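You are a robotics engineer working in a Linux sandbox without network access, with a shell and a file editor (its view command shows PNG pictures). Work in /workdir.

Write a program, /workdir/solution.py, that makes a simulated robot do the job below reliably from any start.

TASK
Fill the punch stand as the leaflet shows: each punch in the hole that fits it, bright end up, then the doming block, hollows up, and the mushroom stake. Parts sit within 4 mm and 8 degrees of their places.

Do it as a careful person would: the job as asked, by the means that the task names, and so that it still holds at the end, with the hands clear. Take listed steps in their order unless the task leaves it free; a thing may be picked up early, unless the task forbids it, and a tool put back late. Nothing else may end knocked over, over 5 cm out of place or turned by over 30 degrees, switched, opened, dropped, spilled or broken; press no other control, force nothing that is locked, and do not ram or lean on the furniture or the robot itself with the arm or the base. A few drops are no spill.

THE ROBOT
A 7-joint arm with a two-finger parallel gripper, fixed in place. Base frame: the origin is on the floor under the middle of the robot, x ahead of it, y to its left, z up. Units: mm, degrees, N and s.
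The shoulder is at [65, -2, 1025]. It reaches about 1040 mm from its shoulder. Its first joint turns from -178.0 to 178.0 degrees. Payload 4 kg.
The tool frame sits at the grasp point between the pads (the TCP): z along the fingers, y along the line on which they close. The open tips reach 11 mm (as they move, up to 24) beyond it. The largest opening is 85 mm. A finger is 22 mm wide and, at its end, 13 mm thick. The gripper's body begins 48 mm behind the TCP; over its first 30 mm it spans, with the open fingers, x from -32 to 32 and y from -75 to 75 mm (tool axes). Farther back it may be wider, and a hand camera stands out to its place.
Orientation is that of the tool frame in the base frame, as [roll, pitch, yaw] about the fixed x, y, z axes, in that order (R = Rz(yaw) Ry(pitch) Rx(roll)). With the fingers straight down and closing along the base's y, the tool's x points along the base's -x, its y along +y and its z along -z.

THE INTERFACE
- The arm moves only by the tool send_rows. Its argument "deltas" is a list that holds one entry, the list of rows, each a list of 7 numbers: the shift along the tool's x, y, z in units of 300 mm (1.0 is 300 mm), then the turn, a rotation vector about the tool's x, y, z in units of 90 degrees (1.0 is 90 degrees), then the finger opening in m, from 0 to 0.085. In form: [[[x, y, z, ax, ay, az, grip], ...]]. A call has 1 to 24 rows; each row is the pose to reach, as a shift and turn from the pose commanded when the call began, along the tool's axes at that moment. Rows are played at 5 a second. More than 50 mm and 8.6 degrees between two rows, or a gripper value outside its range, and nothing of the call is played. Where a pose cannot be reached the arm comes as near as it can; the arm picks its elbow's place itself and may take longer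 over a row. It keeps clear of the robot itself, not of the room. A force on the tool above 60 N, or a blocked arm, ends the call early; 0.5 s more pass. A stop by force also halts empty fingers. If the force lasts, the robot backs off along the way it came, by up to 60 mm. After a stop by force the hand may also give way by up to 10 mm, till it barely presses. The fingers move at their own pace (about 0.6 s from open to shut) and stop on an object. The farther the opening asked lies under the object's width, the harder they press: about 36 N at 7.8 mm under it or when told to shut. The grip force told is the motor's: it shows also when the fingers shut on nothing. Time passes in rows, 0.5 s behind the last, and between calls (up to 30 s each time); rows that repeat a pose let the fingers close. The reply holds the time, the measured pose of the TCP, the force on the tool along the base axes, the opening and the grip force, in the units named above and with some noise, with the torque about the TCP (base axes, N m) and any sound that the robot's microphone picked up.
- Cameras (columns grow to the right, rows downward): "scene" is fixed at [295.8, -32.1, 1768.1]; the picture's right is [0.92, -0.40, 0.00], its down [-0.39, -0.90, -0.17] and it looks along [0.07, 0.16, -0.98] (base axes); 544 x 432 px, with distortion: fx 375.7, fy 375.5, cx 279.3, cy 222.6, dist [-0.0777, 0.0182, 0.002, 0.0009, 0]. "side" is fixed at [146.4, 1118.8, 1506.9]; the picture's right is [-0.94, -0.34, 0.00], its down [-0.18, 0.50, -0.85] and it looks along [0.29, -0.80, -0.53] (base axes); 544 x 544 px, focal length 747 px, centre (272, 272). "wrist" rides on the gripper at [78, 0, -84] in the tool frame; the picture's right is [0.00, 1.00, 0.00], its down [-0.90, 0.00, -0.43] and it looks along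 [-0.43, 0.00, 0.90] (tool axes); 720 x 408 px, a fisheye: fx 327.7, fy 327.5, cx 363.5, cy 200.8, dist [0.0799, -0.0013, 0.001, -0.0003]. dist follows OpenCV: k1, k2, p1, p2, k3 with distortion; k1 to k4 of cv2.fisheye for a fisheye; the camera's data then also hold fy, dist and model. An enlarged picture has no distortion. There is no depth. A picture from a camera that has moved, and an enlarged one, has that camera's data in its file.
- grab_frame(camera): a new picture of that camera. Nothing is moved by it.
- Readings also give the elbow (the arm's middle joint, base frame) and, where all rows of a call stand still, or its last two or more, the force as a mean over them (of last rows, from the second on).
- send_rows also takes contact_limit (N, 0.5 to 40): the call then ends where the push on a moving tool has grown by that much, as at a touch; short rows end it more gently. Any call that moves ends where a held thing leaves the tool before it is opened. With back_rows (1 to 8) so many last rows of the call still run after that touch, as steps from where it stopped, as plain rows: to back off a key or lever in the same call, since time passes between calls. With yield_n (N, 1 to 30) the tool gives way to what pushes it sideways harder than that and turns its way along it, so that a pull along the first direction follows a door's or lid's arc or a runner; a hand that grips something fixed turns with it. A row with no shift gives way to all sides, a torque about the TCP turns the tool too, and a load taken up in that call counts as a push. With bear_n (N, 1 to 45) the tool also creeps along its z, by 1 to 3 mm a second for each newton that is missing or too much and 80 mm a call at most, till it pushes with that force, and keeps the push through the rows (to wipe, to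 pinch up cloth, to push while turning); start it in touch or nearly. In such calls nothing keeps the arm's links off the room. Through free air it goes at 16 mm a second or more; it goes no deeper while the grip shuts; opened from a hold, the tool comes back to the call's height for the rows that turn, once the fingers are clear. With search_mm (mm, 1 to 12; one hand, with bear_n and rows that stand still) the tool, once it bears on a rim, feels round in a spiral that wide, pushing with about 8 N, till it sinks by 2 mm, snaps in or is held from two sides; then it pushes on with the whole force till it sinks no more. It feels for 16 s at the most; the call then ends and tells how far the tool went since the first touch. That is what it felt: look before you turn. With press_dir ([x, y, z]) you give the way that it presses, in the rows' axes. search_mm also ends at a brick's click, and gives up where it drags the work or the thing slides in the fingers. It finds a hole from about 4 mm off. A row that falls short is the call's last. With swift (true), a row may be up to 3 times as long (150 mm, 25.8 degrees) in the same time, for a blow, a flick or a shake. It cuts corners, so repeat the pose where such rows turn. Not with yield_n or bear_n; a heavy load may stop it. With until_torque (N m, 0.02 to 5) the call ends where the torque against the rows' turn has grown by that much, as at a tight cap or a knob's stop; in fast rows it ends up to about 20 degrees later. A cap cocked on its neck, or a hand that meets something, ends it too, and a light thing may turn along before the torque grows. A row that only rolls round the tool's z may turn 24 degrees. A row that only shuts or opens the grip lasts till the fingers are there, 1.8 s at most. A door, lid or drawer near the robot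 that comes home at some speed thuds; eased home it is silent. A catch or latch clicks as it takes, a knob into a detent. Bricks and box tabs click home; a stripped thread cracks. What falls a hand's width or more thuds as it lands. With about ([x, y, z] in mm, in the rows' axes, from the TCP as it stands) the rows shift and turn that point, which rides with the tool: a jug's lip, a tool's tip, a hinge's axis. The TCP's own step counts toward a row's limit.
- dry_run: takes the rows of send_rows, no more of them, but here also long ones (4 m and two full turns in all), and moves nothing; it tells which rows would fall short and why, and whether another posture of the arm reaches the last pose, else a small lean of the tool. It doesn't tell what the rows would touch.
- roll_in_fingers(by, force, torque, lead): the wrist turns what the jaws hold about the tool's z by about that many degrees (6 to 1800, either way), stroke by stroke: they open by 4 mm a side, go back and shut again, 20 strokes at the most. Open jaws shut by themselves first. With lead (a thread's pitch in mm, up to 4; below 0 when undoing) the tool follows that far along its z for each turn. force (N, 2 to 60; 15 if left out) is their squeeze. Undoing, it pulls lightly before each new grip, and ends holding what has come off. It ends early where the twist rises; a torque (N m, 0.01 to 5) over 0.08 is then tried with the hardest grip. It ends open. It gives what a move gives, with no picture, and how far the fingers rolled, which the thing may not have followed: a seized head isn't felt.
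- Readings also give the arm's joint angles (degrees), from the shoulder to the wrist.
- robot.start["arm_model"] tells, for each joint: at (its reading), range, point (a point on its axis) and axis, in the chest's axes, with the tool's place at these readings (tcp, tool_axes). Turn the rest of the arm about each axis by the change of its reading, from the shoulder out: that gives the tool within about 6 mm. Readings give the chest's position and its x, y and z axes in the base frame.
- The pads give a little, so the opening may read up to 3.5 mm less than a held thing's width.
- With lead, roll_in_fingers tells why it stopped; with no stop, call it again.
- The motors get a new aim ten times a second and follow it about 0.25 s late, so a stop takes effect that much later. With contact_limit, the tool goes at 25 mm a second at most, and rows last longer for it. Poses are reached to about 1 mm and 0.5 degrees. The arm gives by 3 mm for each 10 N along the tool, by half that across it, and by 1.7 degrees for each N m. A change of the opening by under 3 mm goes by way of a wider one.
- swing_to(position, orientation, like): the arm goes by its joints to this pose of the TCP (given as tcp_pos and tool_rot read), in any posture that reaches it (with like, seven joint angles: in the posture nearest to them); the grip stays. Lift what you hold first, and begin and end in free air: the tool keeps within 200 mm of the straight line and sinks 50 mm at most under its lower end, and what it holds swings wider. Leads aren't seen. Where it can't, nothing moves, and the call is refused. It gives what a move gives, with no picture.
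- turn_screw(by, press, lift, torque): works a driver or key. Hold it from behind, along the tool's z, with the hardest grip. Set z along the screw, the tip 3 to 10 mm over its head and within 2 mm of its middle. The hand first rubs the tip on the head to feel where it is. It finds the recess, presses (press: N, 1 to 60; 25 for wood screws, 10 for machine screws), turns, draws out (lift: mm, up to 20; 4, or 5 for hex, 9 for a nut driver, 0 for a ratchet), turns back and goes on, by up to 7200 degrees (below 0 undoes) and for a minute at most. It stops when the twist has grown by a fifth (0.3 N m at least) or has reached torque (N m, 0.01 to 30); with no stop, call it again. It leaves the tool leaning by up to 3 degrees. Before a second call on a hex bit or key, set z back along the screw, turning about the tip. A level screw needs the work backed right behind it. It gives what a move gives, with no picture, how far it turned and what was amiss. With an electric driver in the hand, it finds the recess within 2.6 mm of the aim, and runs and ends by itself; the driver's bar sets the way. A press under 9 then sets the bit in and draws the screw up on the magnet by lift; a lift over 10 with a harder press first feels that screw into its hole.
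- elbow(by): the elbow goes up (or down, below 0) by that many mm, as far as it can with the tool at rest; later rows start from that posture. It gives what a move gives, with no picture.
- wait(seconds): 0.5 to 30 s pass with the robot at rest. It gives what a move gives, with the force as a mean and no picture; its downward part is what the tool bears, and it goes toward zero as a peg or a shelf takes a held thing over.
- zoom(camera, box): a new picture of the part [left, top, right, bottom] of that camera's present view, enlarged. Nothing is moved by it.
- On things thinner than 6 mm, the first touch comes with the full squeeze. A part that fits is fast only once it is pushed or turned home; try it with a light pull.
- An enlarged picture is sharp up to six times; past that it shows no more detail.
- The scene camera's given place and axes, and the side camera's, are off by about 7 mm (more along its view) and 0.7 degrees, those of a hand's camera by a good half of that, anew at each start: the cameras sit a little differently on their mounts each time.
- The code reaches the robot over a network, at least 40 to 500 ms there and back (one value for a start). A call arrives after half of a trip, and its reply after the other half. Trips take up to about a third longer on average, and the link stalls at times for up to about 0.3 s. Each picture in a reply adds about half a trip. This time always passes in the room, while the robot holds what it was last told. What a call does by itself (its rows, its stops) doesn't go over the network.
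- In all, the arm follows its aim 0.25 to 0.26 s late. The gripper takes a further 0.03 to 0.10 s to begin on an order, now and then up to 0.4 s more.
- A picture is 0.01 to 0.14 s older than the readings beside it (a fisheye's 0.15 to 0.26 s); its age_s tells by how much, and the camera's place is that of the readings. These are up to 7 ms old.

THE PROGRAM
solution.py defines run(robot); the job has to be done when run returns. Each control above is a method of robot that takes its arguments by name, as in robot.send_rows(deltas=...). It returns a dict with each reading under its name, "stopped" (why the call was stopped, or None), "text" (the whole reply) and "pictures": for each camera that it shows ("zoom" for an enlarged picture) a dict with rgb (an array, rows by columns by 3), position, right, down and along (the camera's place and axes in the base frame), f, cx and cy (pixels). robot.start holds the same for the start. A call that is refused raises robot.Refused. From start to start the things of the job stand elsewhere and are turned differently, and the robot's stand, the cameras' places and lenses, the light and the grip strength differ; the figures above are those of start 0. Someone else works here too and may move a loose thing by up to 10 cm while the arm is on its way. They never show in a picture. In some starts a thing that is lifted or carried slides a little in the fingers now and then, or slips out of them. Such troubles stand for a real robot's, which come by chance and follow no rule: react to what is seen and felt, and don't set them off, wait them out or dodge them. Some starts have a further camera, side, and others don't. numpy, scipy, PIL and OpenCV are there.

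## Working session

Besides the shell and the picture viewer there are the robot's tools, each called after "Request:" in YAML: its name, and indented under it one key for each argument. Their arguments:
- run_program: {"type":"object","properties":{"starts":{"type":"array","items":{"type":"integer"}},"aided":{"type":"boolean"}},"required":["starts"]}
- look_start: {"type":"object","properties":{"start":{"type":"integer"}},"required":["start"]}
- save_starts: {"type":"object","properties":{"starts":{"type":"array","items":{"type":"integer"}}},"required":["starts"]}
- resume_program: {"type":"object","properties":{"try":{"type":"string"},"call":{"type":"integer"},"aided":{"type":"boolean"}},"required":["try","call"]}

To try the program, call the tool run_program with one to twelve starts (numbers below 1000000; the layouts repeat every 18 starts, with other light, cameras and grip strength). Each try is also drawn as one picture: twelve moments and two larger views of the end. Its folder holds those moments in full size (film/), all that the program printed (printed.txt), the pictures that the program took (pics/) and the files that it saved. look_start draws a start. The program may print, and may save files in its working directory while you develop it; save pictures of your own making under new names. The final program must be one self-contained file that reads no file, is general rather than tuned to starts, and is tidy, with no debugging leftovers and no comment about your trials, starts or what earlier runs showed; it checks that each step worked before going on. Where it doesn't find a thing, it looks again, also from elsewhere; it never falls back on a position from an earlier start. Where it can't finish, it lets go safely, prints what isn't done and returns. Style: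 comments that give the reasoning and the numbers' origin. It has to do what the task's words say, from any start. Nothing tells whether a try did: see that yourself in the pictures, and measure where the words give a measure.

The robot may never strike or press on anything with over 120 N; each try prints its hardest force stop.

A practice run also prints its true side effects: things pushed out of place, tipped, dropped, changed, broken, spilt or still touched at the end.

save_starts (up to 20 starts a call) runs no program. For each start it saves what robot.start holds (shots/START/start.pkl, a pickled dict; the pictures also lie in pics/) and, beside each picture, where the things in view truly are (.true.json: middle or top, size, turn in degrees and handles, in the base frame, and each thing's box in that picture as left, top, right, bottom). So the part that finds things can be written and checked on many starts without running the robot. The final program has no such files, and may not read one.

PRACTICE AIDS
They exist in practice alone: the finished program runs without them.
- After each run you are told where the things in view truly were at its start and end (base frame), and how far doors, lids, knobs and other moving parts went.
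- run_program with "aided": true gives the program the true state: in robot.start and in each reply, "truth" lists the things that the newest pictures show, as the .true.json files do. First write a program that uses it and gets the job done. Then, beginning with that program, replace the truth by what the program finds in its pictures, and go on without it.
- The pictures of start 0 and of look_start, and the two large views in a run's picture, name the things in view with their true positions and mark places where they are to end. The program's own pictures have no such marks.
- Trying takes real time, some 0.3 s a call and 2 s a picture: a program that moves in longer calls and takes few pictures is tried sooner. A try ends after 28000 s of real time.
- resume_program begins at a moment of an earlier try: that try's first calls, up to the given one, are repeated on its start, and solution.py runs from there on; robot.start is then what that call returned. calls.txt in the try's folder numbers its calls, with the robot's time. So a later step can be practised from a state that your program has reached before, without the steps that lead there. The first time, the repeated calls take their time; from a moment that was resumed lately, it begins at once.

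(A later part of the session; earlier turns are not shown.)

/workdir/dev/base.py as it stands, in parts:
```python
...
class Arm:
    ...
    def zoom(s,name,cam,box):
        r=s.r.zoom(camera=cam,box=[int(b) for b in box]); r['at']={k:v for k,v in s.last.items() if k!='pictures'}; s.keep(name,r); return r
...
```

View /tmp/m.png

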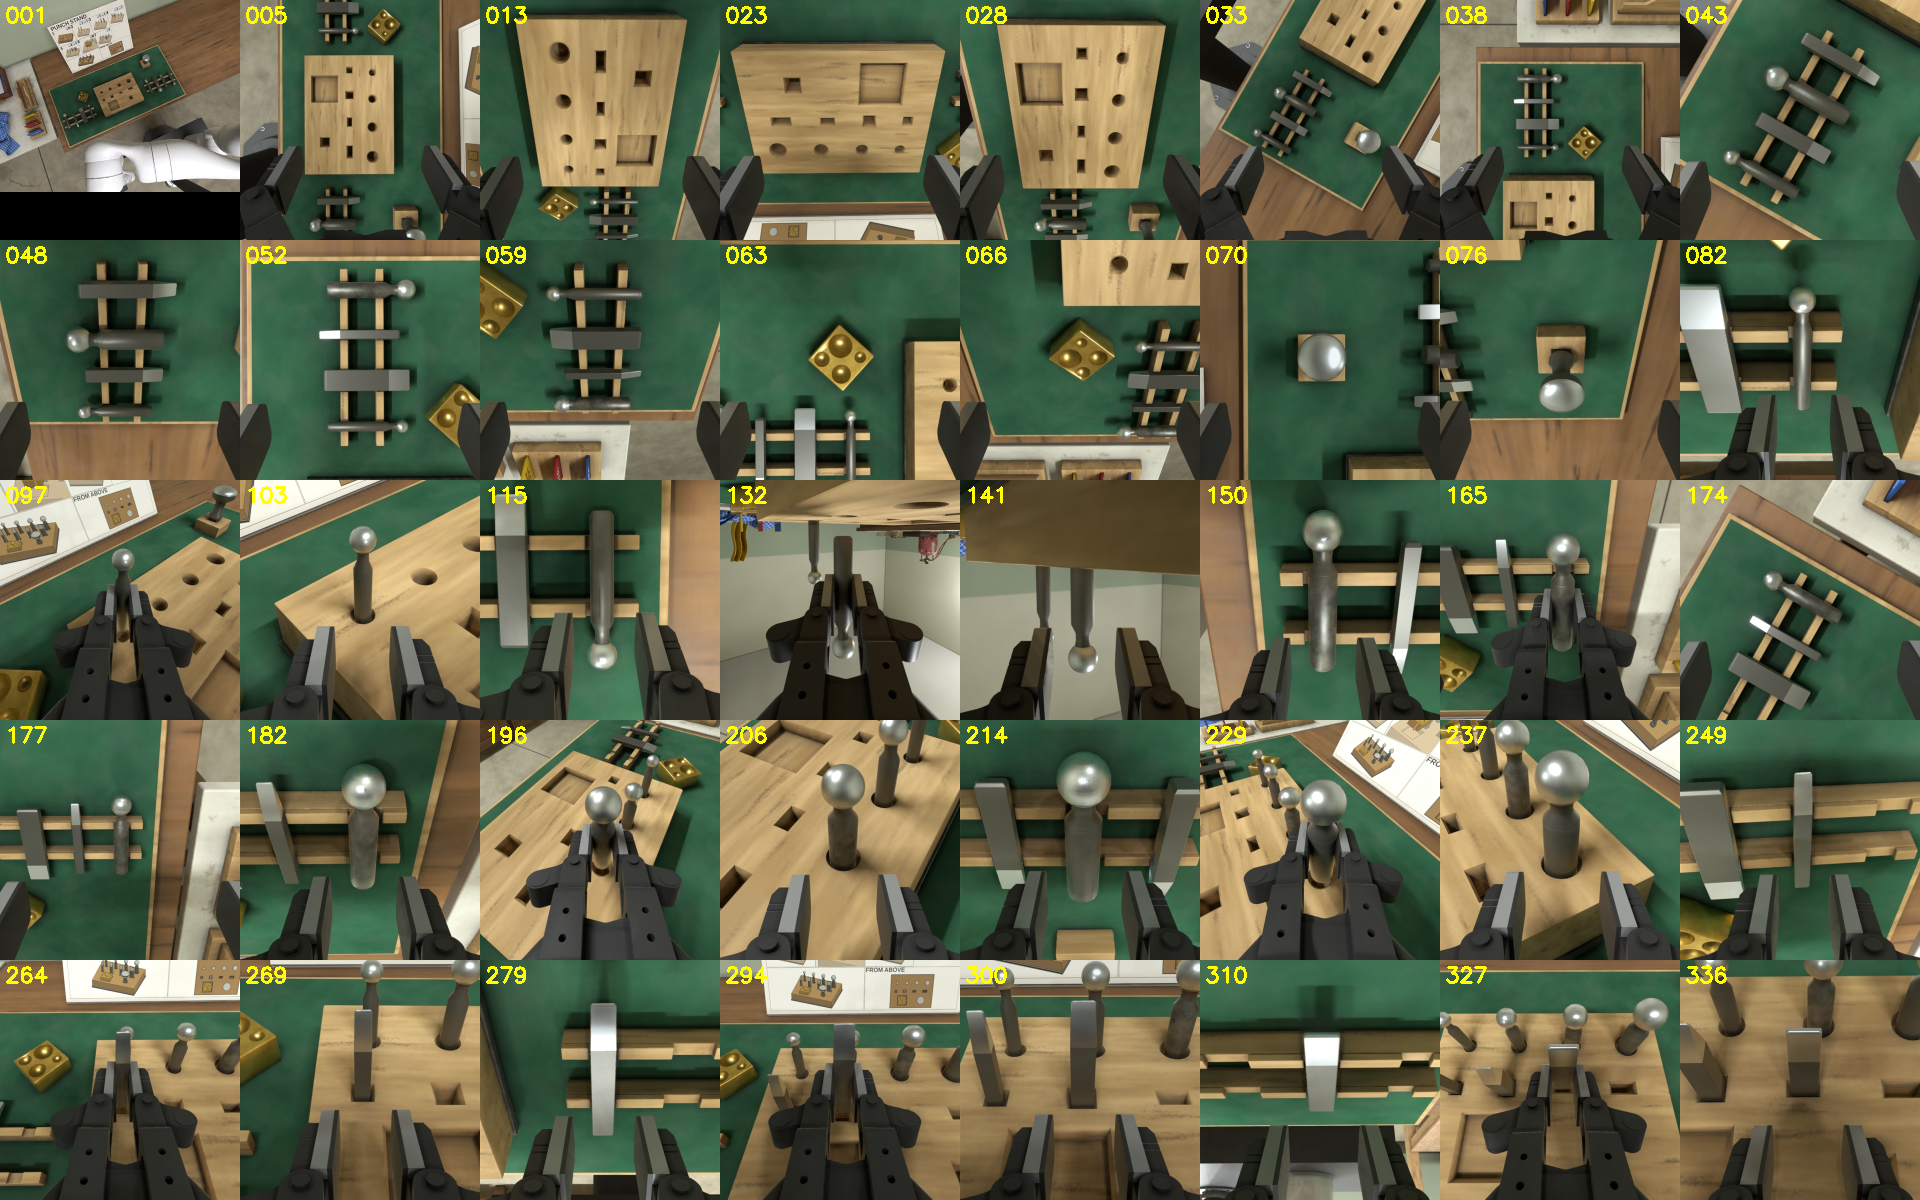

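```bash
cd /workdir && python3 - <<'E'
import glob,cv2,numpy as np,os
fs=sorted(glob.glob('runs/035_start840017/pics/*zoom.png'))[40:]
tiles=[]
for f in fs:
    im=cv2.imread(f); h,w=im.shape[:2]; s=320/max(h,w); im=cv2.resize(im,None,fx=s,fy=s,interpolation=cv2.INTER_AREA)
    t=np.zeros((320,320,3),np.uint8); t[:im.shape[0],:im.shape[1]]=im; cv2.putText(t,os.path.basename(f)[:3],(5,22),0,.7,(0,255,255),2); tiles.append(t)
while len(tiles)%6: tiles.append(np.zeros_like(tiles[0]))
cv2.imwrite('/tmp/m.png',np.vstack([np.hstack(tiles[i:i+6]) for i in range(0,len(tiles),6)]))
E
sed -n 322,380p runs/035_start840017/calls.txt | tr '\n' ';'; cat runs/035_start840017/pics/369_zoom.json
```

```text
322 668.1 s send_rows;323 670.1 s send_rows;324 673.5 s send_rows;325 676.1 s swing_to;326 678.0 s send_rows;327 679.2 s wait;328 679.5 s zoom;329 682.3 s swing_to;330 683.5 s wait;331 683.8 s zoom;332 686.6 s send_rows;333 689.7 s swing_to;334 692.8 s swing_to;335 694.5 s swing_to;336 695.8 s wait;337 696.0 s zoom;338 698.7 s send_rows;339 699.9 s send_rows;340 701.0 s send_rows;341 703.2 s send_rows;342 704.8 s send_rows;343 706.8 s send_rows;344 708.3 s swing_to;345 710.7 s swing_to;346 713.1 s swing_to;347 715.4 s swing_to;348 717.8 s swing_to;349 720.2 s swing_to;350 722.6 s swing_to;351 724.0 s swing_to;352 725.3 s wait;353 725.5 s zoom;354 727.5 s send_rows;355 728.7 s wait;356 729.0 s zoom;357 732.3 s send_rows;358 733.5 s send_rows;359 737.5 s send_rows;360 739.0 s send_rows;361 742.4 s send_rows;362 743.7 s wait;363 743.9 s zoom;364 746.1 s swing_to;365 749.0 s swing_to;366 751.9 s swing_to;367 753.7 s send_rows;368 755.0 s wait;369 755.2 s zoom;370 758.0 s swing_to;371 760.6 s swing_to;372 761.9 s wait;373 762.2 s zoom;374 766.4 s send_rows;375 769.7 s swing_to;376 773.0 s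 swing_to;377 776.3 s swing_to;378 777.6 s wait;379 777.8 s zoom;380 780.6 s send_rows;{"position": [440.3, 454.5, 1060.0], "right": [0.8658, 0.5004, 0.0049], "down": [0.5004, -0.8658, 0.0015], "along": [0.005, 0.0011, -1.0], "f": 844.7, "cx": 362.9, "cy": 360.6, "age_s": 0.247}
```

View /tmp/m.png

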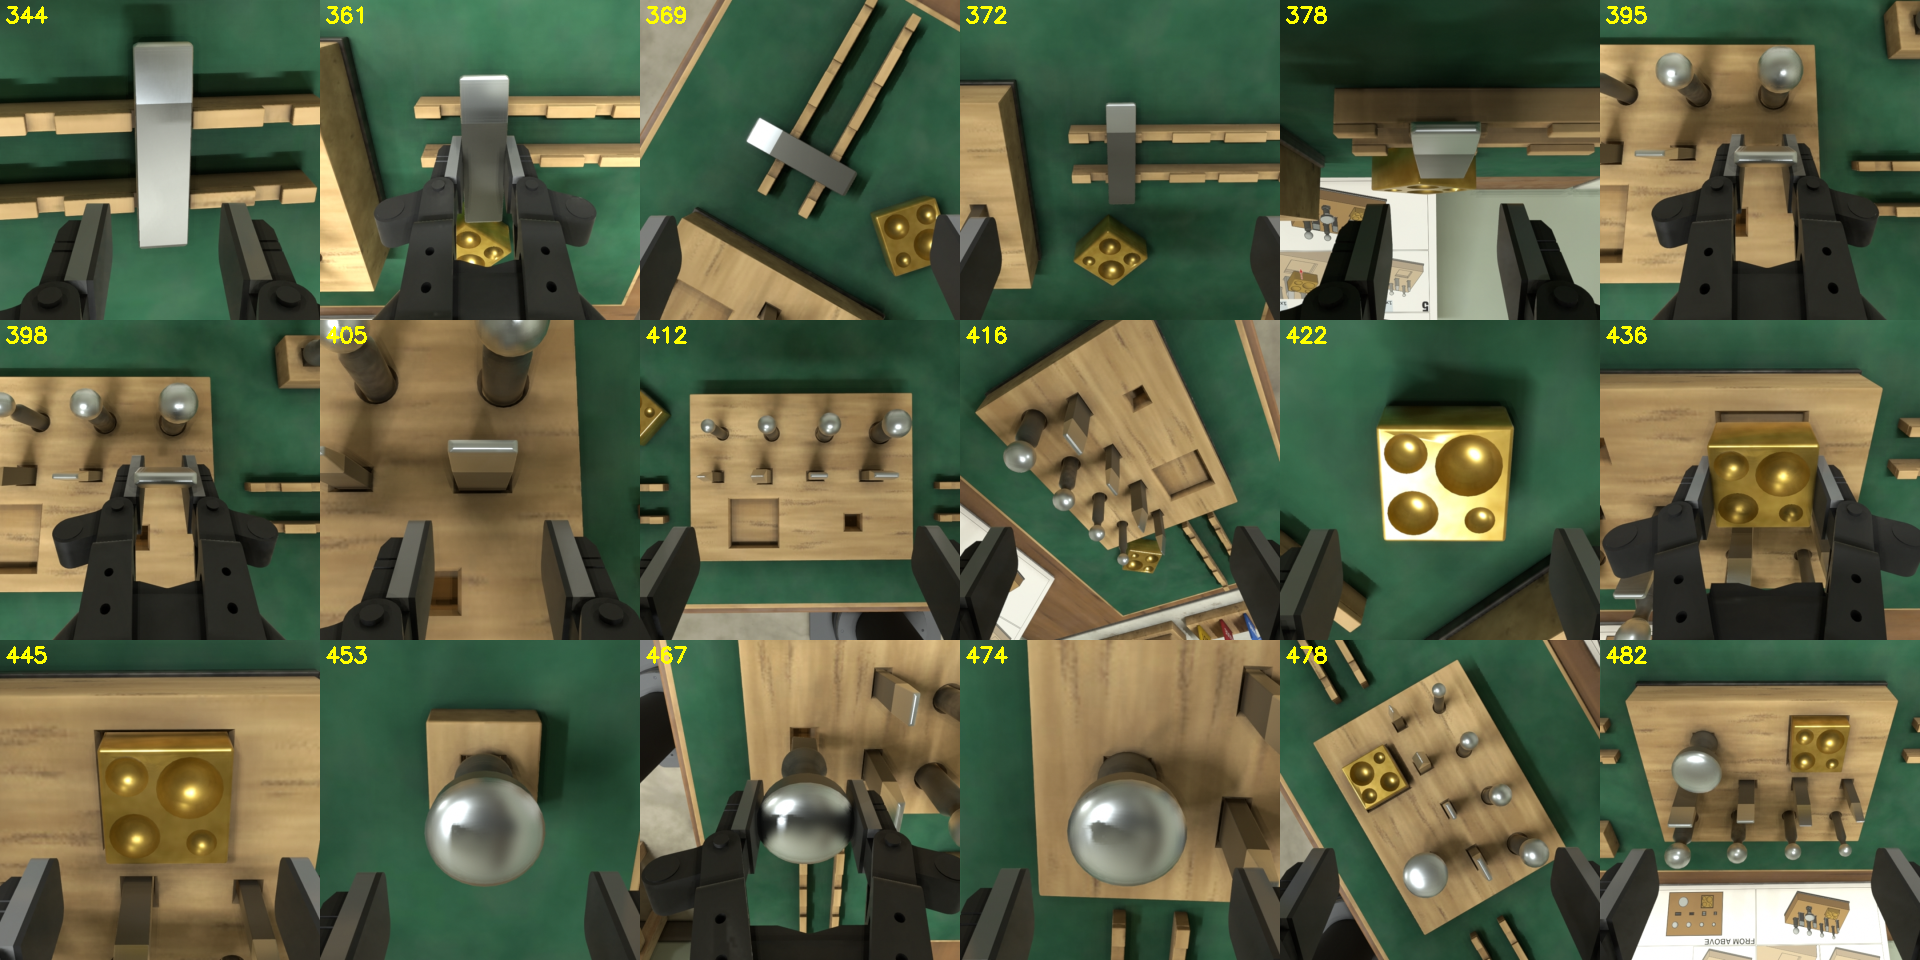

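```bash
cd /workdir && sed -n 122,168p runs/035_start840017/calls.txt | tr '\n' ';'; echo; for n in 150 165 174 177; do cat runs/035_start840017/pics/${n}_zoom.json; echo; done; cat src/e_motion.py; python3 - <<'E'
import cv2,numpy as np
ims=[cv2.resize(cv2.imread(f'runs/035_start840017/pics/{n}_zoom.png'),(640,640)) for n in ('150','165','177')]
cv2.imwrite('/tmp/m.png',np.hstack(ims))
E
```

```text
122 299.4 s swing_to;123 300.6 s wait;124 300.9 s zoom;125 303.7 s send_rows;126 304.8 s send_rows;127 307.0 s send_rows;128 308.6 s send_rows;129 310.5 s send_rows;130 312.8 s swing_to;131 315.0 s swing_to;132 317.3 s swing_to;133 319.6 s swing_to;134 321.9 s swing_to;135 324.2 s swing_to;136 326.5 s swing_to;137 327.8 s wait;138 328.0 s zoom;139 330.6 s send_rows;140 332.2 s send_rows;141 335.5 s send_rows;142 336.7 s send_rows;143 339.8 s swing_to;144 341.6 s send_rows;145 342.8 s wait;146 343.1 s zoom;147 345.9 s swing_to;148 347.2 s wait;149 347.5 s zoom;150 350.2 s send_rows;151 352.6 s swing_to;152 353.9 s wait;153 354.1 s zoom;154 356.9 s send_rows;155 358.1 s send_rows;156 359.3 s send_rows;157 361.5 s send_rows;158 363.2 s send_rows;159 365.2 s send_rows;160 366.7 s swing_to;161 369.1 s swing_to;162 371.6 s swing_to;163 373.8 s swing_to;164 375.1 s swing_to;165 376.4 s wait;166 376.7 s zoom;167 378.0 s send_rows;168 379.2 s send_rows;
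{"position": [524.5, 577.7, 919.0], "right": [0.0006, -1.0, 0.0011], "down": [-0.9041, -0.0001, 0.4275], "along": [-0.4275, -0.0012, -0.9041], "f": 942.4, "cx": 359.9, "cy": 387.2, "age_s": 0.24}
{"position": [371.2, 578.1, 883.2], "right": [0.0006, 1.0, 0.0005], "down": [0.902, -0.0007, 0.4318], "along": [0.4318, 0.0002, -0.902], "f": 498.9, "cx": 361.0, "cy": 281.6, "age_s": 0.248}
{"position": [438.2, 576.4, 1059.8], "right": [0.8665, 0.4992, 0.0005], "down": [0.4992, -0.8665, -0.0026], "along": [-0.0009, 0.0025, -1.0], "f": 844.7, "cx": 362.9, "cy": 360.6, "age_s": 0.234}
{"position": [293.2, 577.2, 1021.6], "right": [-0.0008, 1.0, 0.0006], "down": [0.8669, 0.0004, 0.4986], "along": [0.4986, 0.0009, -0.8669], "f": 845.1, "cx": 359.9, "cy": 360.9, "age_s": 0.239}
# ---------------------------------------------------------------- moving

TOUCH = 10.0    # N that count as a touch: far over the readings' noise, and less than shifts a part in the fingers


class Arm:
    """The robot's controls in terms of poses.  Moves start from the measured pose, which cancels the arm's sag."""

    def __init__(self, robot, planner):
        self.robot, self.planner, self.reading = robot, planner, robot.start
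        self.opening = FULL_OPENING     # as last asked for
        self.part = self.grasp = None   # what is in the fingers, and how

    @property
    def pose(self):
        return pose_of(self.reading)

    @property
    def posture(self):
        return np.array(self.reading['joint angles'], float)

    @property
    def width(self):
        return self.reading['gripper_width']

    def call(self, control, **arguments):
        """Run one control and keep track of the held part; gives why it stopped early, if it did."""
        try:
            self.reading = getattr(self.robot, control)(**arguments)
        except self.robot.Refused as refusal:
            raise Refusal(f'{control} was refused ({refusal})') from refusal
        if self.part is not None:
            self.part.pose = self.pose @ inv(self.grasp.pose)
            if self.width < self.grasp.width / 3:
                self.part = None
                raise Slip('it slipped out of the fingers')
        return self.reading['stopped']

    def move(self, goal, step=5.0, rest=1, limit=TOUCH, **options):
        """Go straight to the pose, `step` mm a row, unless something is touched; then stay for `rest` rows."""
        offset, swivel = difference(self.pose, goal)
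        count = int(np.clip(np.ceil(max(norm(offset) / step, norm(swivel) / 3)), 1, 24 - rest))
        shares = [k / count for k in range(1, count + 1)] + [1] * rest
        rows = [[*map(float, offset * s / 300), *map(float, swivel * s / 90), self.opening / 1000] for s in shares]
        if limit:
            options['contact_limit'] = limit
        return self.call('send_rows', deltas=[rows], **options)

    def is_at(self, goal, distance, angle):
        offset, swivel = difference(self.pose, goal)
        return norm(offset) < distance and norm(swivel) < angle

    def settle(self, goal, tolerance=0.7):
        """Reach a pose in free air.  The joints stick a little, so one move is only good to about 1 mm."""
        for _ in range(4):
            if self.is_at(goal, tolerance, 0.6):
                return
            if self.move(goal) and not self.is_at(goal, 3, 2):
                break
        if not self.is_at(goal, tolerance + 1.3, 2):
            raise Setback('the hand is kept from where it should go')

    def grip(self, opening):
        """Set the fingers, and give them time to get there."""
        self.opening, self.part = float(min(opening, FULL_OPENING)), None
        self.move(self.pose, rest=2, limit=None)

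    def travel(self, end):
        """Swing to a posture by a free route; where the robot refuses a stretch of it, by a higher one."""
        points = self.planner.hand(max(self.opening, self.width))
        if self.part is not None:
            points = np.vstack([points, carry(inv(self.grasp.pose), self.part.points)])
        obstacles = self.planner.obstacles(self.part)
        for rise in (0, 0, 30, 60, 90):
            route = self.planner.route(self.posture, end, points, obstacles, self.part is not None, rise)
            if route is None:
                break
            try:
                for posture in route:
                    self.swing(posture)
                return
            except Refusal:
                # That happens near the arm's singular postures; a short straight move gets it off the spot.
                self.move(shift(z=30) @ self.pose)
        raise Setback('there is no free way for the arm')

    def swing(self, posture, halvings=3):
        """Go to a posture by the joints.  Where the robot finds no way for the whole stretch, it may for its halves."""
        pose = self.planner.arm.pose(posture)
        angles = Rotation.from_matrix(pose[:3, :3]).as_euler('xyz', degrees=True)
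        try:
            if self.call('swing_to', position=pose[:3, 3].tolist(), orientation=angles.tolist(), like=posture.tolist()):
                raise Setback('the arm was stopped on its way')
        except Refusal:
            if not halvings:
                raise
            self.swing((self.posture + posture) / 2, halvings - 1)
            self.swing(posture, halvings - 1)
```

View /tmp/m.png

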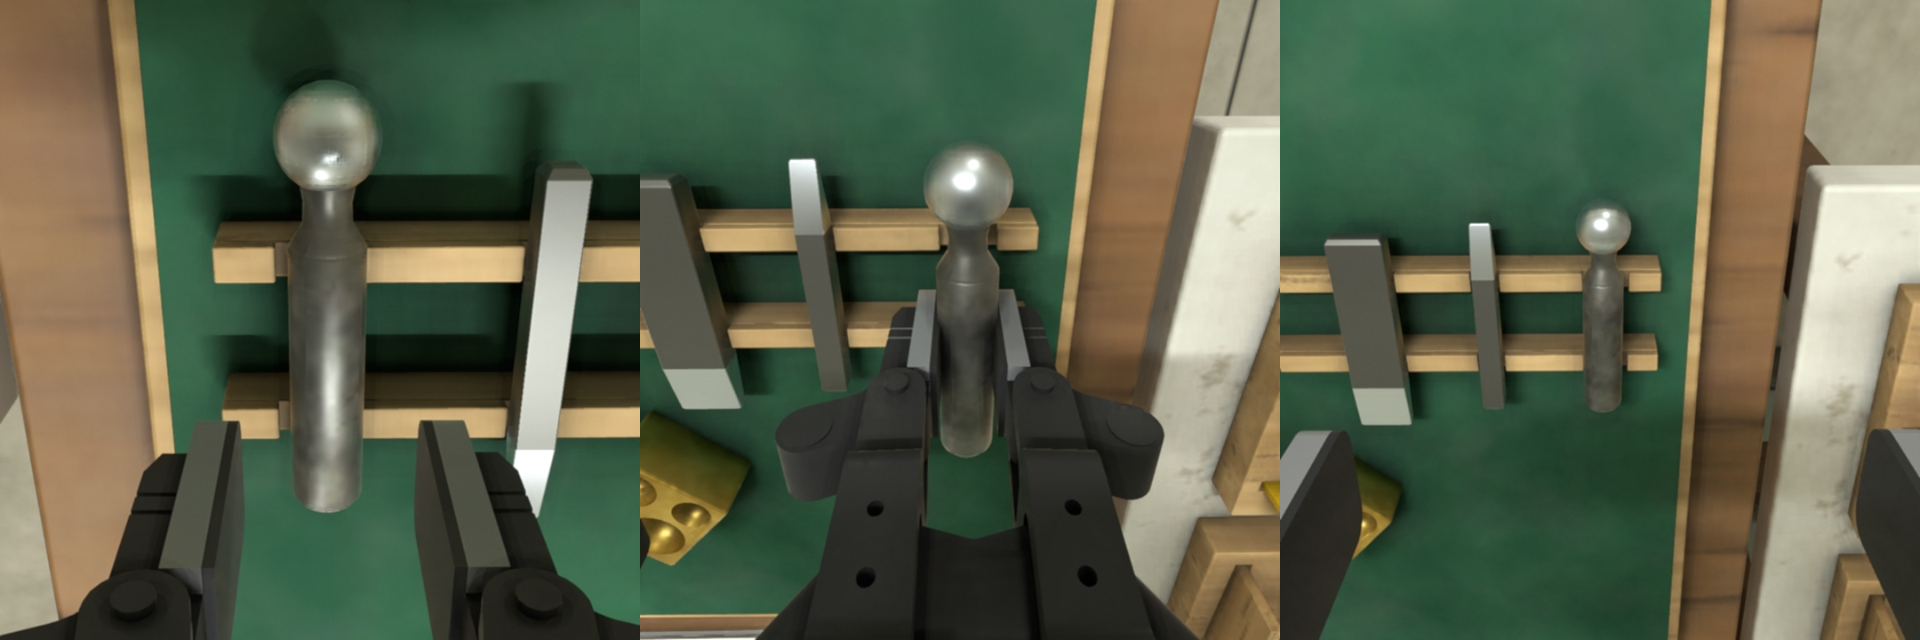

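```bash
cd /workdir && cat src/a_geometry.py | head -140; sed -n 1,269p src/b_parts.py
```

```text
"""Fill the punch stand as its leaflet shows.

The scene camera gives a first idea of where the work board lies.  All else is
seen with the wrist camera, whose mounting error is first fitted on the stand.
Each part is then found, gripped, measured in the fingers, lowered into its
hole by touch and looked at again.  Punches lie flat but must end upright, so
they are gripped on a slant; where the arm cannot reach both ends of that move,
the part is first put down on a rest (a rack or the mat) for a better grip.

Units are mm, degrees and N.  A pose is a 4 x 4 matrix.  The sizes of the board,
the stand and the parts are measurements of the things themselves; those of the
hand come from the gripper's data and from measuring its fingers.
"""
from collections import Counter, namedtuple
from contextlib import suppress
from itertools import product

import cv2
import numpy as np
from numpy.linalg import inv, norm
from scipy.ndimage import gaussian_filter1d
from scipy.spatial.transform import Rotation


class Setback(Exception):
    """A step did not work out; the part in question is taken up afresh."""


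class Refusal(Setback):
    """The robot would not run a control; nothing has moved."""


class Slip(Setback):
    """The part has left the fingers."""


# What can end a step early; numpy and OpenCV raise their errors on pictures with nothing usable in them.
MISHAPS = (Setback, ValueError, cv2.error)


# ---------------------------------------------------------------- geometry

def shift(x=0.0, y=0.0, z=0.0):
    pose = np.eye(4)
    pose[:3, 3] = x, y, z
    return pose


def turn(x=0.0, y=0.0, z=0.0):
    """The turn by this rotation vector."""
    pose = np.eye(4)
    pose[:3, :3] = Rotation.from_rotvec([x, y, z], degrees=True).as_matrix()
    return pose


def carry(pose, points):
    """Points given in the pose's frame, in the frame that the pose is given in."""
    return points @ pose[:3, :3].T + pose[:3, 3]


def difference(start, end):
    """Shift and rotation vector from one pose to another, in the first one's axes."""
    step = inv(start) @ end
    return step[:3, 3], Rotation.from_matrix(step[:3, :3]).as_rotvec(degrees=True)


def heading(vector):
    return np.degrees(np.arctan2(vector[1], vector[0]))


def ring(radius, z, count=32):
    angle = np.arange(count) * 2 * np.pi / count
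    return np.c_[radius * np.cos(angle), radius * np.sin(angle), np.full(count, z)]


def oblong(x0, x1, y0, y1, z):
    return np.array([[x0, y0, z], [x1, y0, z], [x1, y1, z], [x0, y1, z]], float)


def centred(length, width, z):
    return oblong(-length / 2, length / 2, -width / 2, width / 2, z)


def dome(radius, height, z, lowest=0):
    """Rings on an ellipsoid about z, from the latitude `lowest` up to its pole."""
    return np.vstack([ring(radius * np.cos(a), z + height * np.sin(a))
                      for a in np.radians(np.arange(lowest, 90, 10))])


def skin(bottom, top, step):
    """Points about `step` apart on the surface of the solid between two oblongs."""
    sides = (bottom[1] - bottom[0], bottom[3] - bottom[0], top[0] - bottom[0])
    a, b, c = np.meshgrid(*[np.linspace(0, 1, int(np.ceil(norm(s) / step)) + 1) for s in sides])
    outside = (a % 1 == 0) | (b % 1 == 0) | (c % 1 == 0)
    a, b, c = (v[outside][:, None] for v in (a, b, c))
    low, high = (q[0] + a * (q[1] - q[0]) + b * (q[3] - q[0]) for q in (bottom, top))
    return low + c * (high - low)


# ---------------------------------------------------------------- the hand

FULL_OPENING = 85.0
PAD_HALF_WIDTH = 11.0
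WRIST = np.array([0, 0, -309.0])    # the middle of the wrist joint in the tool frame, from the arm model
# The wrist camera in the tool frame; its axes are right, down and along.
CAMERA = shift(77.0, 0.0, -84.2) @ turn(y=-25.45) @ turn(z=90)


def fingertip(opening):
    """How far the tips reach past the TCP: 11 open, 24 shut, on links 57.5 long."""
    return np.sqrt(57.5 ** 2 - (opening / 2 - 5.7) ** 2) - 33


def finger_solids(opening):
    """Pad, knuckle and the two links of both fingers, each as two oblongs."""
    y, z = opening / 2, fingertip(opening)
    knuckle = z - 26 - 0.22 * opening       # 26 behind the tip when shut, 45 when open
    one = [(oblong(-11, 11, y, y + 13, z - 38), oblong(-11, 11, y, y + 13, z)),
           (oblong(-6, 6, y + 3, y + 37, z - 47), oblong(-6, 6, y + 3, y + 36, knuckle)),
           (oblong(-20, 20, 6, 20, -78), oblong(-20, 20, y, y + 14, z - 40)),
           (oblong(-14, 14, 48, 72, -94), oblong(-14, 14, y + 16, y + 37, z - 46))]
    return [(a * [1, side, 1], b * [1, side, 1]) for a, b in one for side in (1, -1)]


def hand_points(opening):
    """Surface points of the hand; dense on the pads, which work in narrow places."""
    fingers = [skin(a, b, 3 if i < 2 else 7) for i, (a, b) in enumerate(finger_solids(opening))]
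    palm = skin(centred(64, 76, -95), centred(60, 60, -58), 12)
    socket = skin(oblong(-56, -36, -17, 17, -120), oblong(-56, -36, -17, 17, -77), 9)
    camera = carry(CAMERA, skin(centred(24, 24, -26), centred(24, 24, 0), 8))
    module = skin(oblong(36, 72, -46, 46, -160), oblong(36, 72, -46, 46, -132), 14)
    flange = [ring(42, z, 16) for z in range(-260, -89, 17)]
    wrist = dome(65, 65, 0, -80)[::5] + WRIST
    return np.vstack(fingers + [palm, socket, camera, module, wrist] + flange)


# ---------------------------------------------------------------- the things

# The stand's frame: middle of its top, x toward the row of round holes, z up.
STAND_SIZE = (180.0, 240.0, 45.0)
BOARD_SIZE = (370.0, 740.0, 15.0)
MAT_SIZE = (358.0, 728.0)
BOARD_TOP = 745.0       # first guess of its height; the wrist camera measures it
HOLE_DEPTH, RECESS_DEPTH = 26.0, 10.0
# The board's frame: middle of its top, x away from the robot.  Built onto it are two racks, each of
# two notched rails, and the stake's holder.  These are boxes, given by their low and high corners.
RACKS = np.array([[-54.2, 255.0], [-55.9, -255.0]])
RACK_SIZE = (100.0, 188.0)      # across the punches' length and along the rails
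RAIL_HEIGHT, NOTCH_HEIGHT = 17.6, 14.0
RAILS = [((x + dx - 4, y - 94, 0), (x + dx + 4, y + 94, RAIL_HEIGHT)) for x, y in RACKS for dx in (-19.1, 19.1)]
HOLDER = (72, -253, 0), (118, -207, 24)
HOLDER_TOP = shift(95, -230, 24)
OVERHANG = 39.0         # a racked punch's butt is about this far from the rack's middle
# The leaflet's frame: middle of its front edge on the table.  It stands loose behind the board and leans back.
LEAFLET_SIZE, LEAFLET_LEAN = (316.0, 420.0), 33.0

Grasp = namedtuple('Grasp', 'pose width cost family')


class Part:
    """A loose part.  Its frame: middle of the end that goes down, z up once seated.

    solids   convex point sets that make up its shape
    marks    lines on its surface, as (points, outward normal), that tell its ends apart
    hole     place and rim size in the stand's top; depth is how far it goes in
    twins    turns about z that leave it looking the same
    doubles  turns about its middle that leave its outline much the same, though it then lies differently
    lying    turns that set it down in each of the ways it can come to rest; the first
             `steady` of them are fit for putting it down on the mat
    crest    places along z where it is highest when it lies in the first way
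    grasps   poses of the tool in its frame; `spare` ones only serve to get it out of a tight spot
    """
    colour = 'steel'
    is_round = False
    marks = spare = doubles = ()
    steady = 1

    def __init__(self, name, hole, depth):
        self.name, self.hole, self.depth = name, hole, depth
        self.spare = [grasp._replace(cost=grasp.cost + 1, family=(*grasp.family, 'spare')) for grasp in self.spare]
        self.length = max(s[:, 2].max() for s in self.solids)
        self.width = 2 * max(s[:, 1].max() for s in self.solids)
        self.boxes = [(s.min(0), s.max(0)) for s in self.solids]
        self.points = np.vstack([skin(oblong(a[0], b[0], a[1], b[1], a[2]),
                                      oblong(a[0], b[0], a[1], b[1], b[2]), 6) for a, b in self.boxes])
        self.pose = None    # where it was last seen
        self.sure = False   # whether that was a good look, and it has not been touched since
        self.notch = None   # the middle of the notch that it came from, in the board's frame
        self.failures = Counter()   # by family of grasps
        self.misses = 0     # searches of the whole bench that have not found it

    def middle(self, pose):
        return carry(pose, np.array([0, 0, self.length / 2]))

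    def heights(self, pose):
        return carry(pose, np.vstack(self.solids))[:, 2]

    def laid(self, place, lying):
        """Its pose when it lies in this way on a level surface, with its middle over the place."""
        pose = place @ lying @ shift(z=-self.length / 2)
        return shift(z=place[2, 3] - self.heights(pose).min()) @ pose

    def departure(self, pose, other):
        """By how many mm and degrees two poses differ, at the part's middle."""
        return norm(difference(*(one @ shift(z=self.length / 2) for one in (pose, other))), axis=1)

    def is_near(self, pose, other, distance, angle):
        return (self.departure(pose, other) < (distance, angle)).all()

    def look_alikes(self, pose):
        return [pose @ shift(z=self.length / 2) @ double @ shift(z=-self.length / 2) for double in self.doubles]

    def placed_boxes(self):
        return [] if self.pose is None else [(self.pose, low, high) for low, high in self.boxes]

    def upright(self, pose):
        """Of the poses that look like this one, the one that is nearest to the first way of lying."""
        return max((pose @ twin for twin in self.twins), key=lambda p: p[2, 1] / 2 - p[2, 0])

    def seats(self, stand):
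        return [stand @ shift(*self.hole[:2], -self.depth) @ twin for twin in self.twins]


def slanted(angle, flipped):
    """The tool closing along y, its fingers `angle` off -z; flipped puts the camera on the far side."""
    return turn(y=180 - angle) @ turn(z=0 if flipped else 180)


class Punch(Part):
    crest = (20, 35, 50)

    def list_grasps(self, rolls, angles, feet):
        """Grips across the shank; at angles under 90 the hand leans toward the bright end.

        `foot` is how near the fingers come to the butt, `past` how far their tips
        pass the axis.  Both should be large, but the rails and the board limit them.
        """
        grasps = []
        for roll, angle, flipped in product(rolls, angles, (False, True)):
            sin, cos = np.sin(np.radians(angle)), abs(np.cos(np.radians(angle)))
            thick, width = self.shank if roll % 180 == 0 else self.shank[::-1]
            hand = slanted(angle, flipped) @ shift(z=-fingertip(width))
            for foot, past in product(feet, (16, 13, 10, 8, 6, 4, 2, 0)):
                pose = turn(z=roll) @ shift(past - PAD_HALF_WIDTH * cos, 0, foot + PAD_HALF_WIDTH * sin) @ hand
                # A round shank touches the pads along its middle only, a flat one over its whole side.
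                depth = past - PAD_HALF_WIDTH * cos / 2 + (0 if self.is_round else thick / 2)
                # Unflipped, the camera looks down along the punch at its hole.
                cost = abs(30 - foot) / 15 + (max(0, 14 - depth) / 6) ** 2 + 0.8 * flipped
                # With the hand leaning out past the butt, the last grip would have only a pad's corner on the shank.
                if depth > 1 and (foot > min(feet) or angle <= 90):
                    grasps.append(Grasp(pose, width, cost, (roll, angle, flipped, angle >= 90 and foot)))
        return grasps


class DomingPunch(Punch):
    is_round = True
    twins = [turn(z=a) for a in range(0, 360, 20)]
    lying = [turn(y=90)]

    def __init__(self, name, length, shank, ball, hole_y):
        r, neck, centre = shank / 2, 0.31 * shank, length - ball / 2
        self.solids = [np.vstack([ring(r - 1.6, 0), ring(r, 1.6), ring(r, 60.5), ring(neck, 66)]),
                       np.vstack([ring(neck, 66), ring(neck, centre)]),
                       dome(ball / 2, ball / 2, centre, -85)]
        self.shank = (shank, shank)
        # At a flatter angle the ball would be caught between the fingers' links.
        self.grasps = self.list_grasps((0, 180), (55, 60, 64, 68, 72, 90), range(20, 37, 2))
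        self.spare = self.list_grasps((0, 20, -20, 40, -40), (60, 90, 120), (-10, -4, 4, 12, 20, 28, 38, 47))
        super().__init__(name, (47.15, hole_y, shank + 4.4), HOLE_DEPTH)

    def upright(self, pose):
        return pose @ turn(z=heading(-pose[2])) if abs(pose[2, 2]) < 0.9 else pose


class FlatPunch(Punch):
    twins = [turn(), turn(z=180)]
    # The last two are canted, with one side in a notch and the other on the rail.
    doubles = [turn(x=180), turn(z=90), turn(x=180) @ turn(z=90), turn(z=18), turn(z=-18)]

    def __init__(self, name, length, shank, edge, hole_y, rim):
        thick, wide = self.shank = shank
        shoulder = length - 22      # the bright, ground end is 22 long
        self.solids = [np.vstack([centred(thick - 3, wide - 3, 0), centred(thick, wide, 1.5),
                                  centred(thick, wide, shoulder), centred(*edge, length)])]
        corners = centred(thick, wide, shoulder)
        self.marks = [(np.linspace(corners[i], corners[(i + 1) % 4], 10)[1:-1], np.array(normal))
                      for i, normal in enumerate(([0, -1, 0], [1, 0, 0], [0, 1, 0], [-1, 0, 0]))]
        self.lying = [turn(y=90), turn(y=90) @ turn(z=90)]
        rolls = range(0, 360, 90)
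        self.grasps = self.list_grasps(rolls, (24, 26, 28, 31, *range(35, 61, 5), 64, 68, 72, 90), range(20, 37, 2))
        self.spare = self.list_grasps(rolls, (40, 60, 90, 120, 140), (-10, -4, 4, 12, 20, 28, 38, 46, 55))
        super().__init__(name, (0.0, hole_y, thick + 2.6, rim), HOLE_DEPTH)

    def upright(self, pose):
        """If it lies all but level, the rest of its slant is the camera's error."""
        pose = super().upright(pose) @ shift(z=self.length / 2)
        for lying in self.lying:
            level = shift(*pose[:3, 3]) @ turn(z=heading(pose[:3, 2])) @ lying
            if norm(difference(pose, level)[1]) < 3:
                pose = level
        return pose @ shift(z=-self.length / 2)


class Block(Part):
    colour = 'brass'
    twins = [turn()]    # the leaflet has the largest hollow at the front left
    doubles = [turn(z=90), turn(z=180), turn(z=270)]
    lying = [turn()] + [turn(y=90) @ turn(z=a) for a in range(0, 360, 90)] + [turn(y=180)]
    steady, crest = 5, (13,)

    def __init__(self, name):
        self.solids = [np.vstack([centred(49.5, 49.5, 0), centred(49.5, 49.5, 25.5)])]
        hollows = ((-9, 9, 12.6), (12.3, -12.3, 10), (-14.3, -14.3, 8), (14.2, 14.2, 6.1))
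        self.marks = [(ring(r, 26, int(3 * r)) + [x, y, 0], np.array([0, 0, 1])) for x, y, r in hollows]
        self.grasps = [Grasp(shift(z=13) @ turn(z=roll) @ slanted(angle, flipped) @ shift(z=past - fingertip(50)),
                             50, min(angle, 45) / 45 + (6 - past) / 6, (roll, angle, flipped))
                       for roll in range(0, 360, 90) for angle in (0, 15, 30, 45, 90, 135, 180)
                       for flipped in (False, True) for past in (6, 2, -2, -5)]
        super().__init__(name, (-49.8, 52.2, 53.8, 55.2), RECESS_DEPTH)


class Stake(Part):
    twins = [turn(z=a) for a in range(0, 360, 90)]
    doubles = [turn(z=a) for a in (22, 45, 68)]
    # On its side it rests on the rim of its head and the end of its tang.  It can also stand on either end.
    lying = [turn(y=79) @ turn(z=a) for a in (0, 30, 60)] + [turn(), turn(y=180)]
    crest = (72,)

    def __init__(self, name):
        self.solids = [np.vstack([centred(13, 13, 0), centred(16, 16, 1.5), centred(16, 16, 27)]),
                       np.vstack([ring(13, 27), ring(13, 31), ring(9.2, 36)]),
                       np.vstack([ring(9.2, 36), ring(9.2, 59)]),
                       np.vstack([ring(9.2, 59), ring(20, 68), dome(21, 8.5, 77)])]
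        # The rim of its head is best held in the middle of the pads, 18 behind their tips.
        self.grasps = [Grasp(turn(z=roll) @ shift(z=72) @ slanted(angle, flipped) @ shift(z=past - fingertip(42)), 42,
                             (angle > 0) + abs((roll + 45) % 90 - 45) / 45 + (18 - past) / 16, (roll, angle, flipped))
                       for roll in range(0, 360, 15) for angle in (0, 30, 45, 80)
                       for flipped in (False, True) for past in (18, 10)]
        # Across the neck, the fingers need less room; they fit between collar and head only if nearly square to it.
        self.spare = [Grasp(turn(z=roll) @ shift(z=48) @ slanted(angle, flipped) @ shift(z=past - fingertip(18)),
                            18, abs(angle - 90) / 15 + (9 - past) / 5, (roll, angle, flipped))
                      for roll in range(0, 360, 15) for angle in (75, 90, 105)
                      for flipped in (False, True) for past in (9, 4)]
        # Standing on its head it is taken by the tang, with the pads' corners short of the collar.
        self.spare += [Grasp(turn(z=roll) @ shift(z=11) @ slanted(angle, flipped) @ shift(z=7 - fingertip(16)),
                             16, 1, (roll, angle, flipped))
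                       for roll in range(0, 360, 90) for angle in (120, 135) for flipped in (False, True)]
        super().__init__(name, (-49.8, -55.25, 19.3, 20.5), HOLE_DEPTH)


def parts_in_order():
    """The parts in the leaflet's order."""
    return [DomingPunch('tiny doming punch', 85, 10, 13, 85.3),
            DomingPunch('small doming punch', 88, 13, 17, 32.0),
            DomingPunch('medium doming punch', 92, 16, 21, -25.1),
            DomingPunch('big doming punch', 98, 20, 26, -85.4),
            FlatPunch('narrow liner', 85, (9, 9), (0.6, 8.1), 90.3, 13.5),
            FlatPunch('wide liner', 90, (13, 13), (0.6, 11.7), 39.75, 16.7),
            FlatPunch('slim planisher', 85, (7, 16), (2.4, 16), -14.6, 19.7),
            FlatPunch('broad planisher', 90, (9, 22), (3.5, 22), -75.3, 26.5),
            Block('doming block'),
            Stake('mushroom stake')]


class Fixture:
    """The stand, the board or the leaflet as the camera sees it: lines that show from above."""
    solids, length = (), 0

    def __init__(self, oblongs, others=()):
        lines = [np.linspace(a, b, int(np.clip(norm(b - a) / 3, 4, 40)) + 2)[1:-1]
                 for corners in oblongs for a, b in zip(corners, np.roll(corners, 1, 0))]
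        self.marks = [(line, np.array([0, 0, 1])) for line in lines + list(others)]


class Obstacles:
    """Boxes, each given as (pose, low corner, high corner)."""

    def __init__(self, boxes):
        self.frames = np.array([inv(pose @ shift(*np.add(a, b) / 2)) for pose, a, b in boxes])
        self.halves = np.array([np.subtract(b, a) / 2 for _, a, b in boxes])

    def distance(self, points, far=40.0):
        """The least distance of the points from any box, up to `far`; below 0 inside one."""
        points = np.ascontiguousarray(points.T)
        low, high = points.min(1), points.max(1)
        turns, offsets = self.frames[:, :3, :3], self.frames[:, :3, 3]
        apart = np.abs(turns @ (low + high) / 2 + offsets) - self.halves - np.abs(turns) @ (high - low) / 2
        least = far
        for i in np.flatnonzero(apart.max(1) < far):
            out = np.abs(turns[i] @ points + offsets[i, :, None]) - self.halves[i, :, None]
            worst = out.max(0)
            near = worst < least
            if near.any():
                least = min(least, (norm(np.maximum(out[:, near], 0), axis=0) + np.minimum(worst[near], 0)).min())
        return least

    def hides(self, points, eye):
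        """Which of the points lie in or behind a box, seen from `eye`; what rests on a box is not in it."""
        turns, offsets, halves = self.frames[:, :3, :3], self.frames[:, :3, 3:], self.halves[:, :, None] - 1
        starts = turns @ points.T + offsets
        ways = turns @ eye[:, None] + offsets - starts + 1e-9
        near, far = (-np.copysign(halves, ways) - starts) / ways, (np.copysign(halves, ways) - starts) / ways
        return (np.maximum(near.max(1), 0) < np.minimum(far.min(1), 1)).any(0)
```

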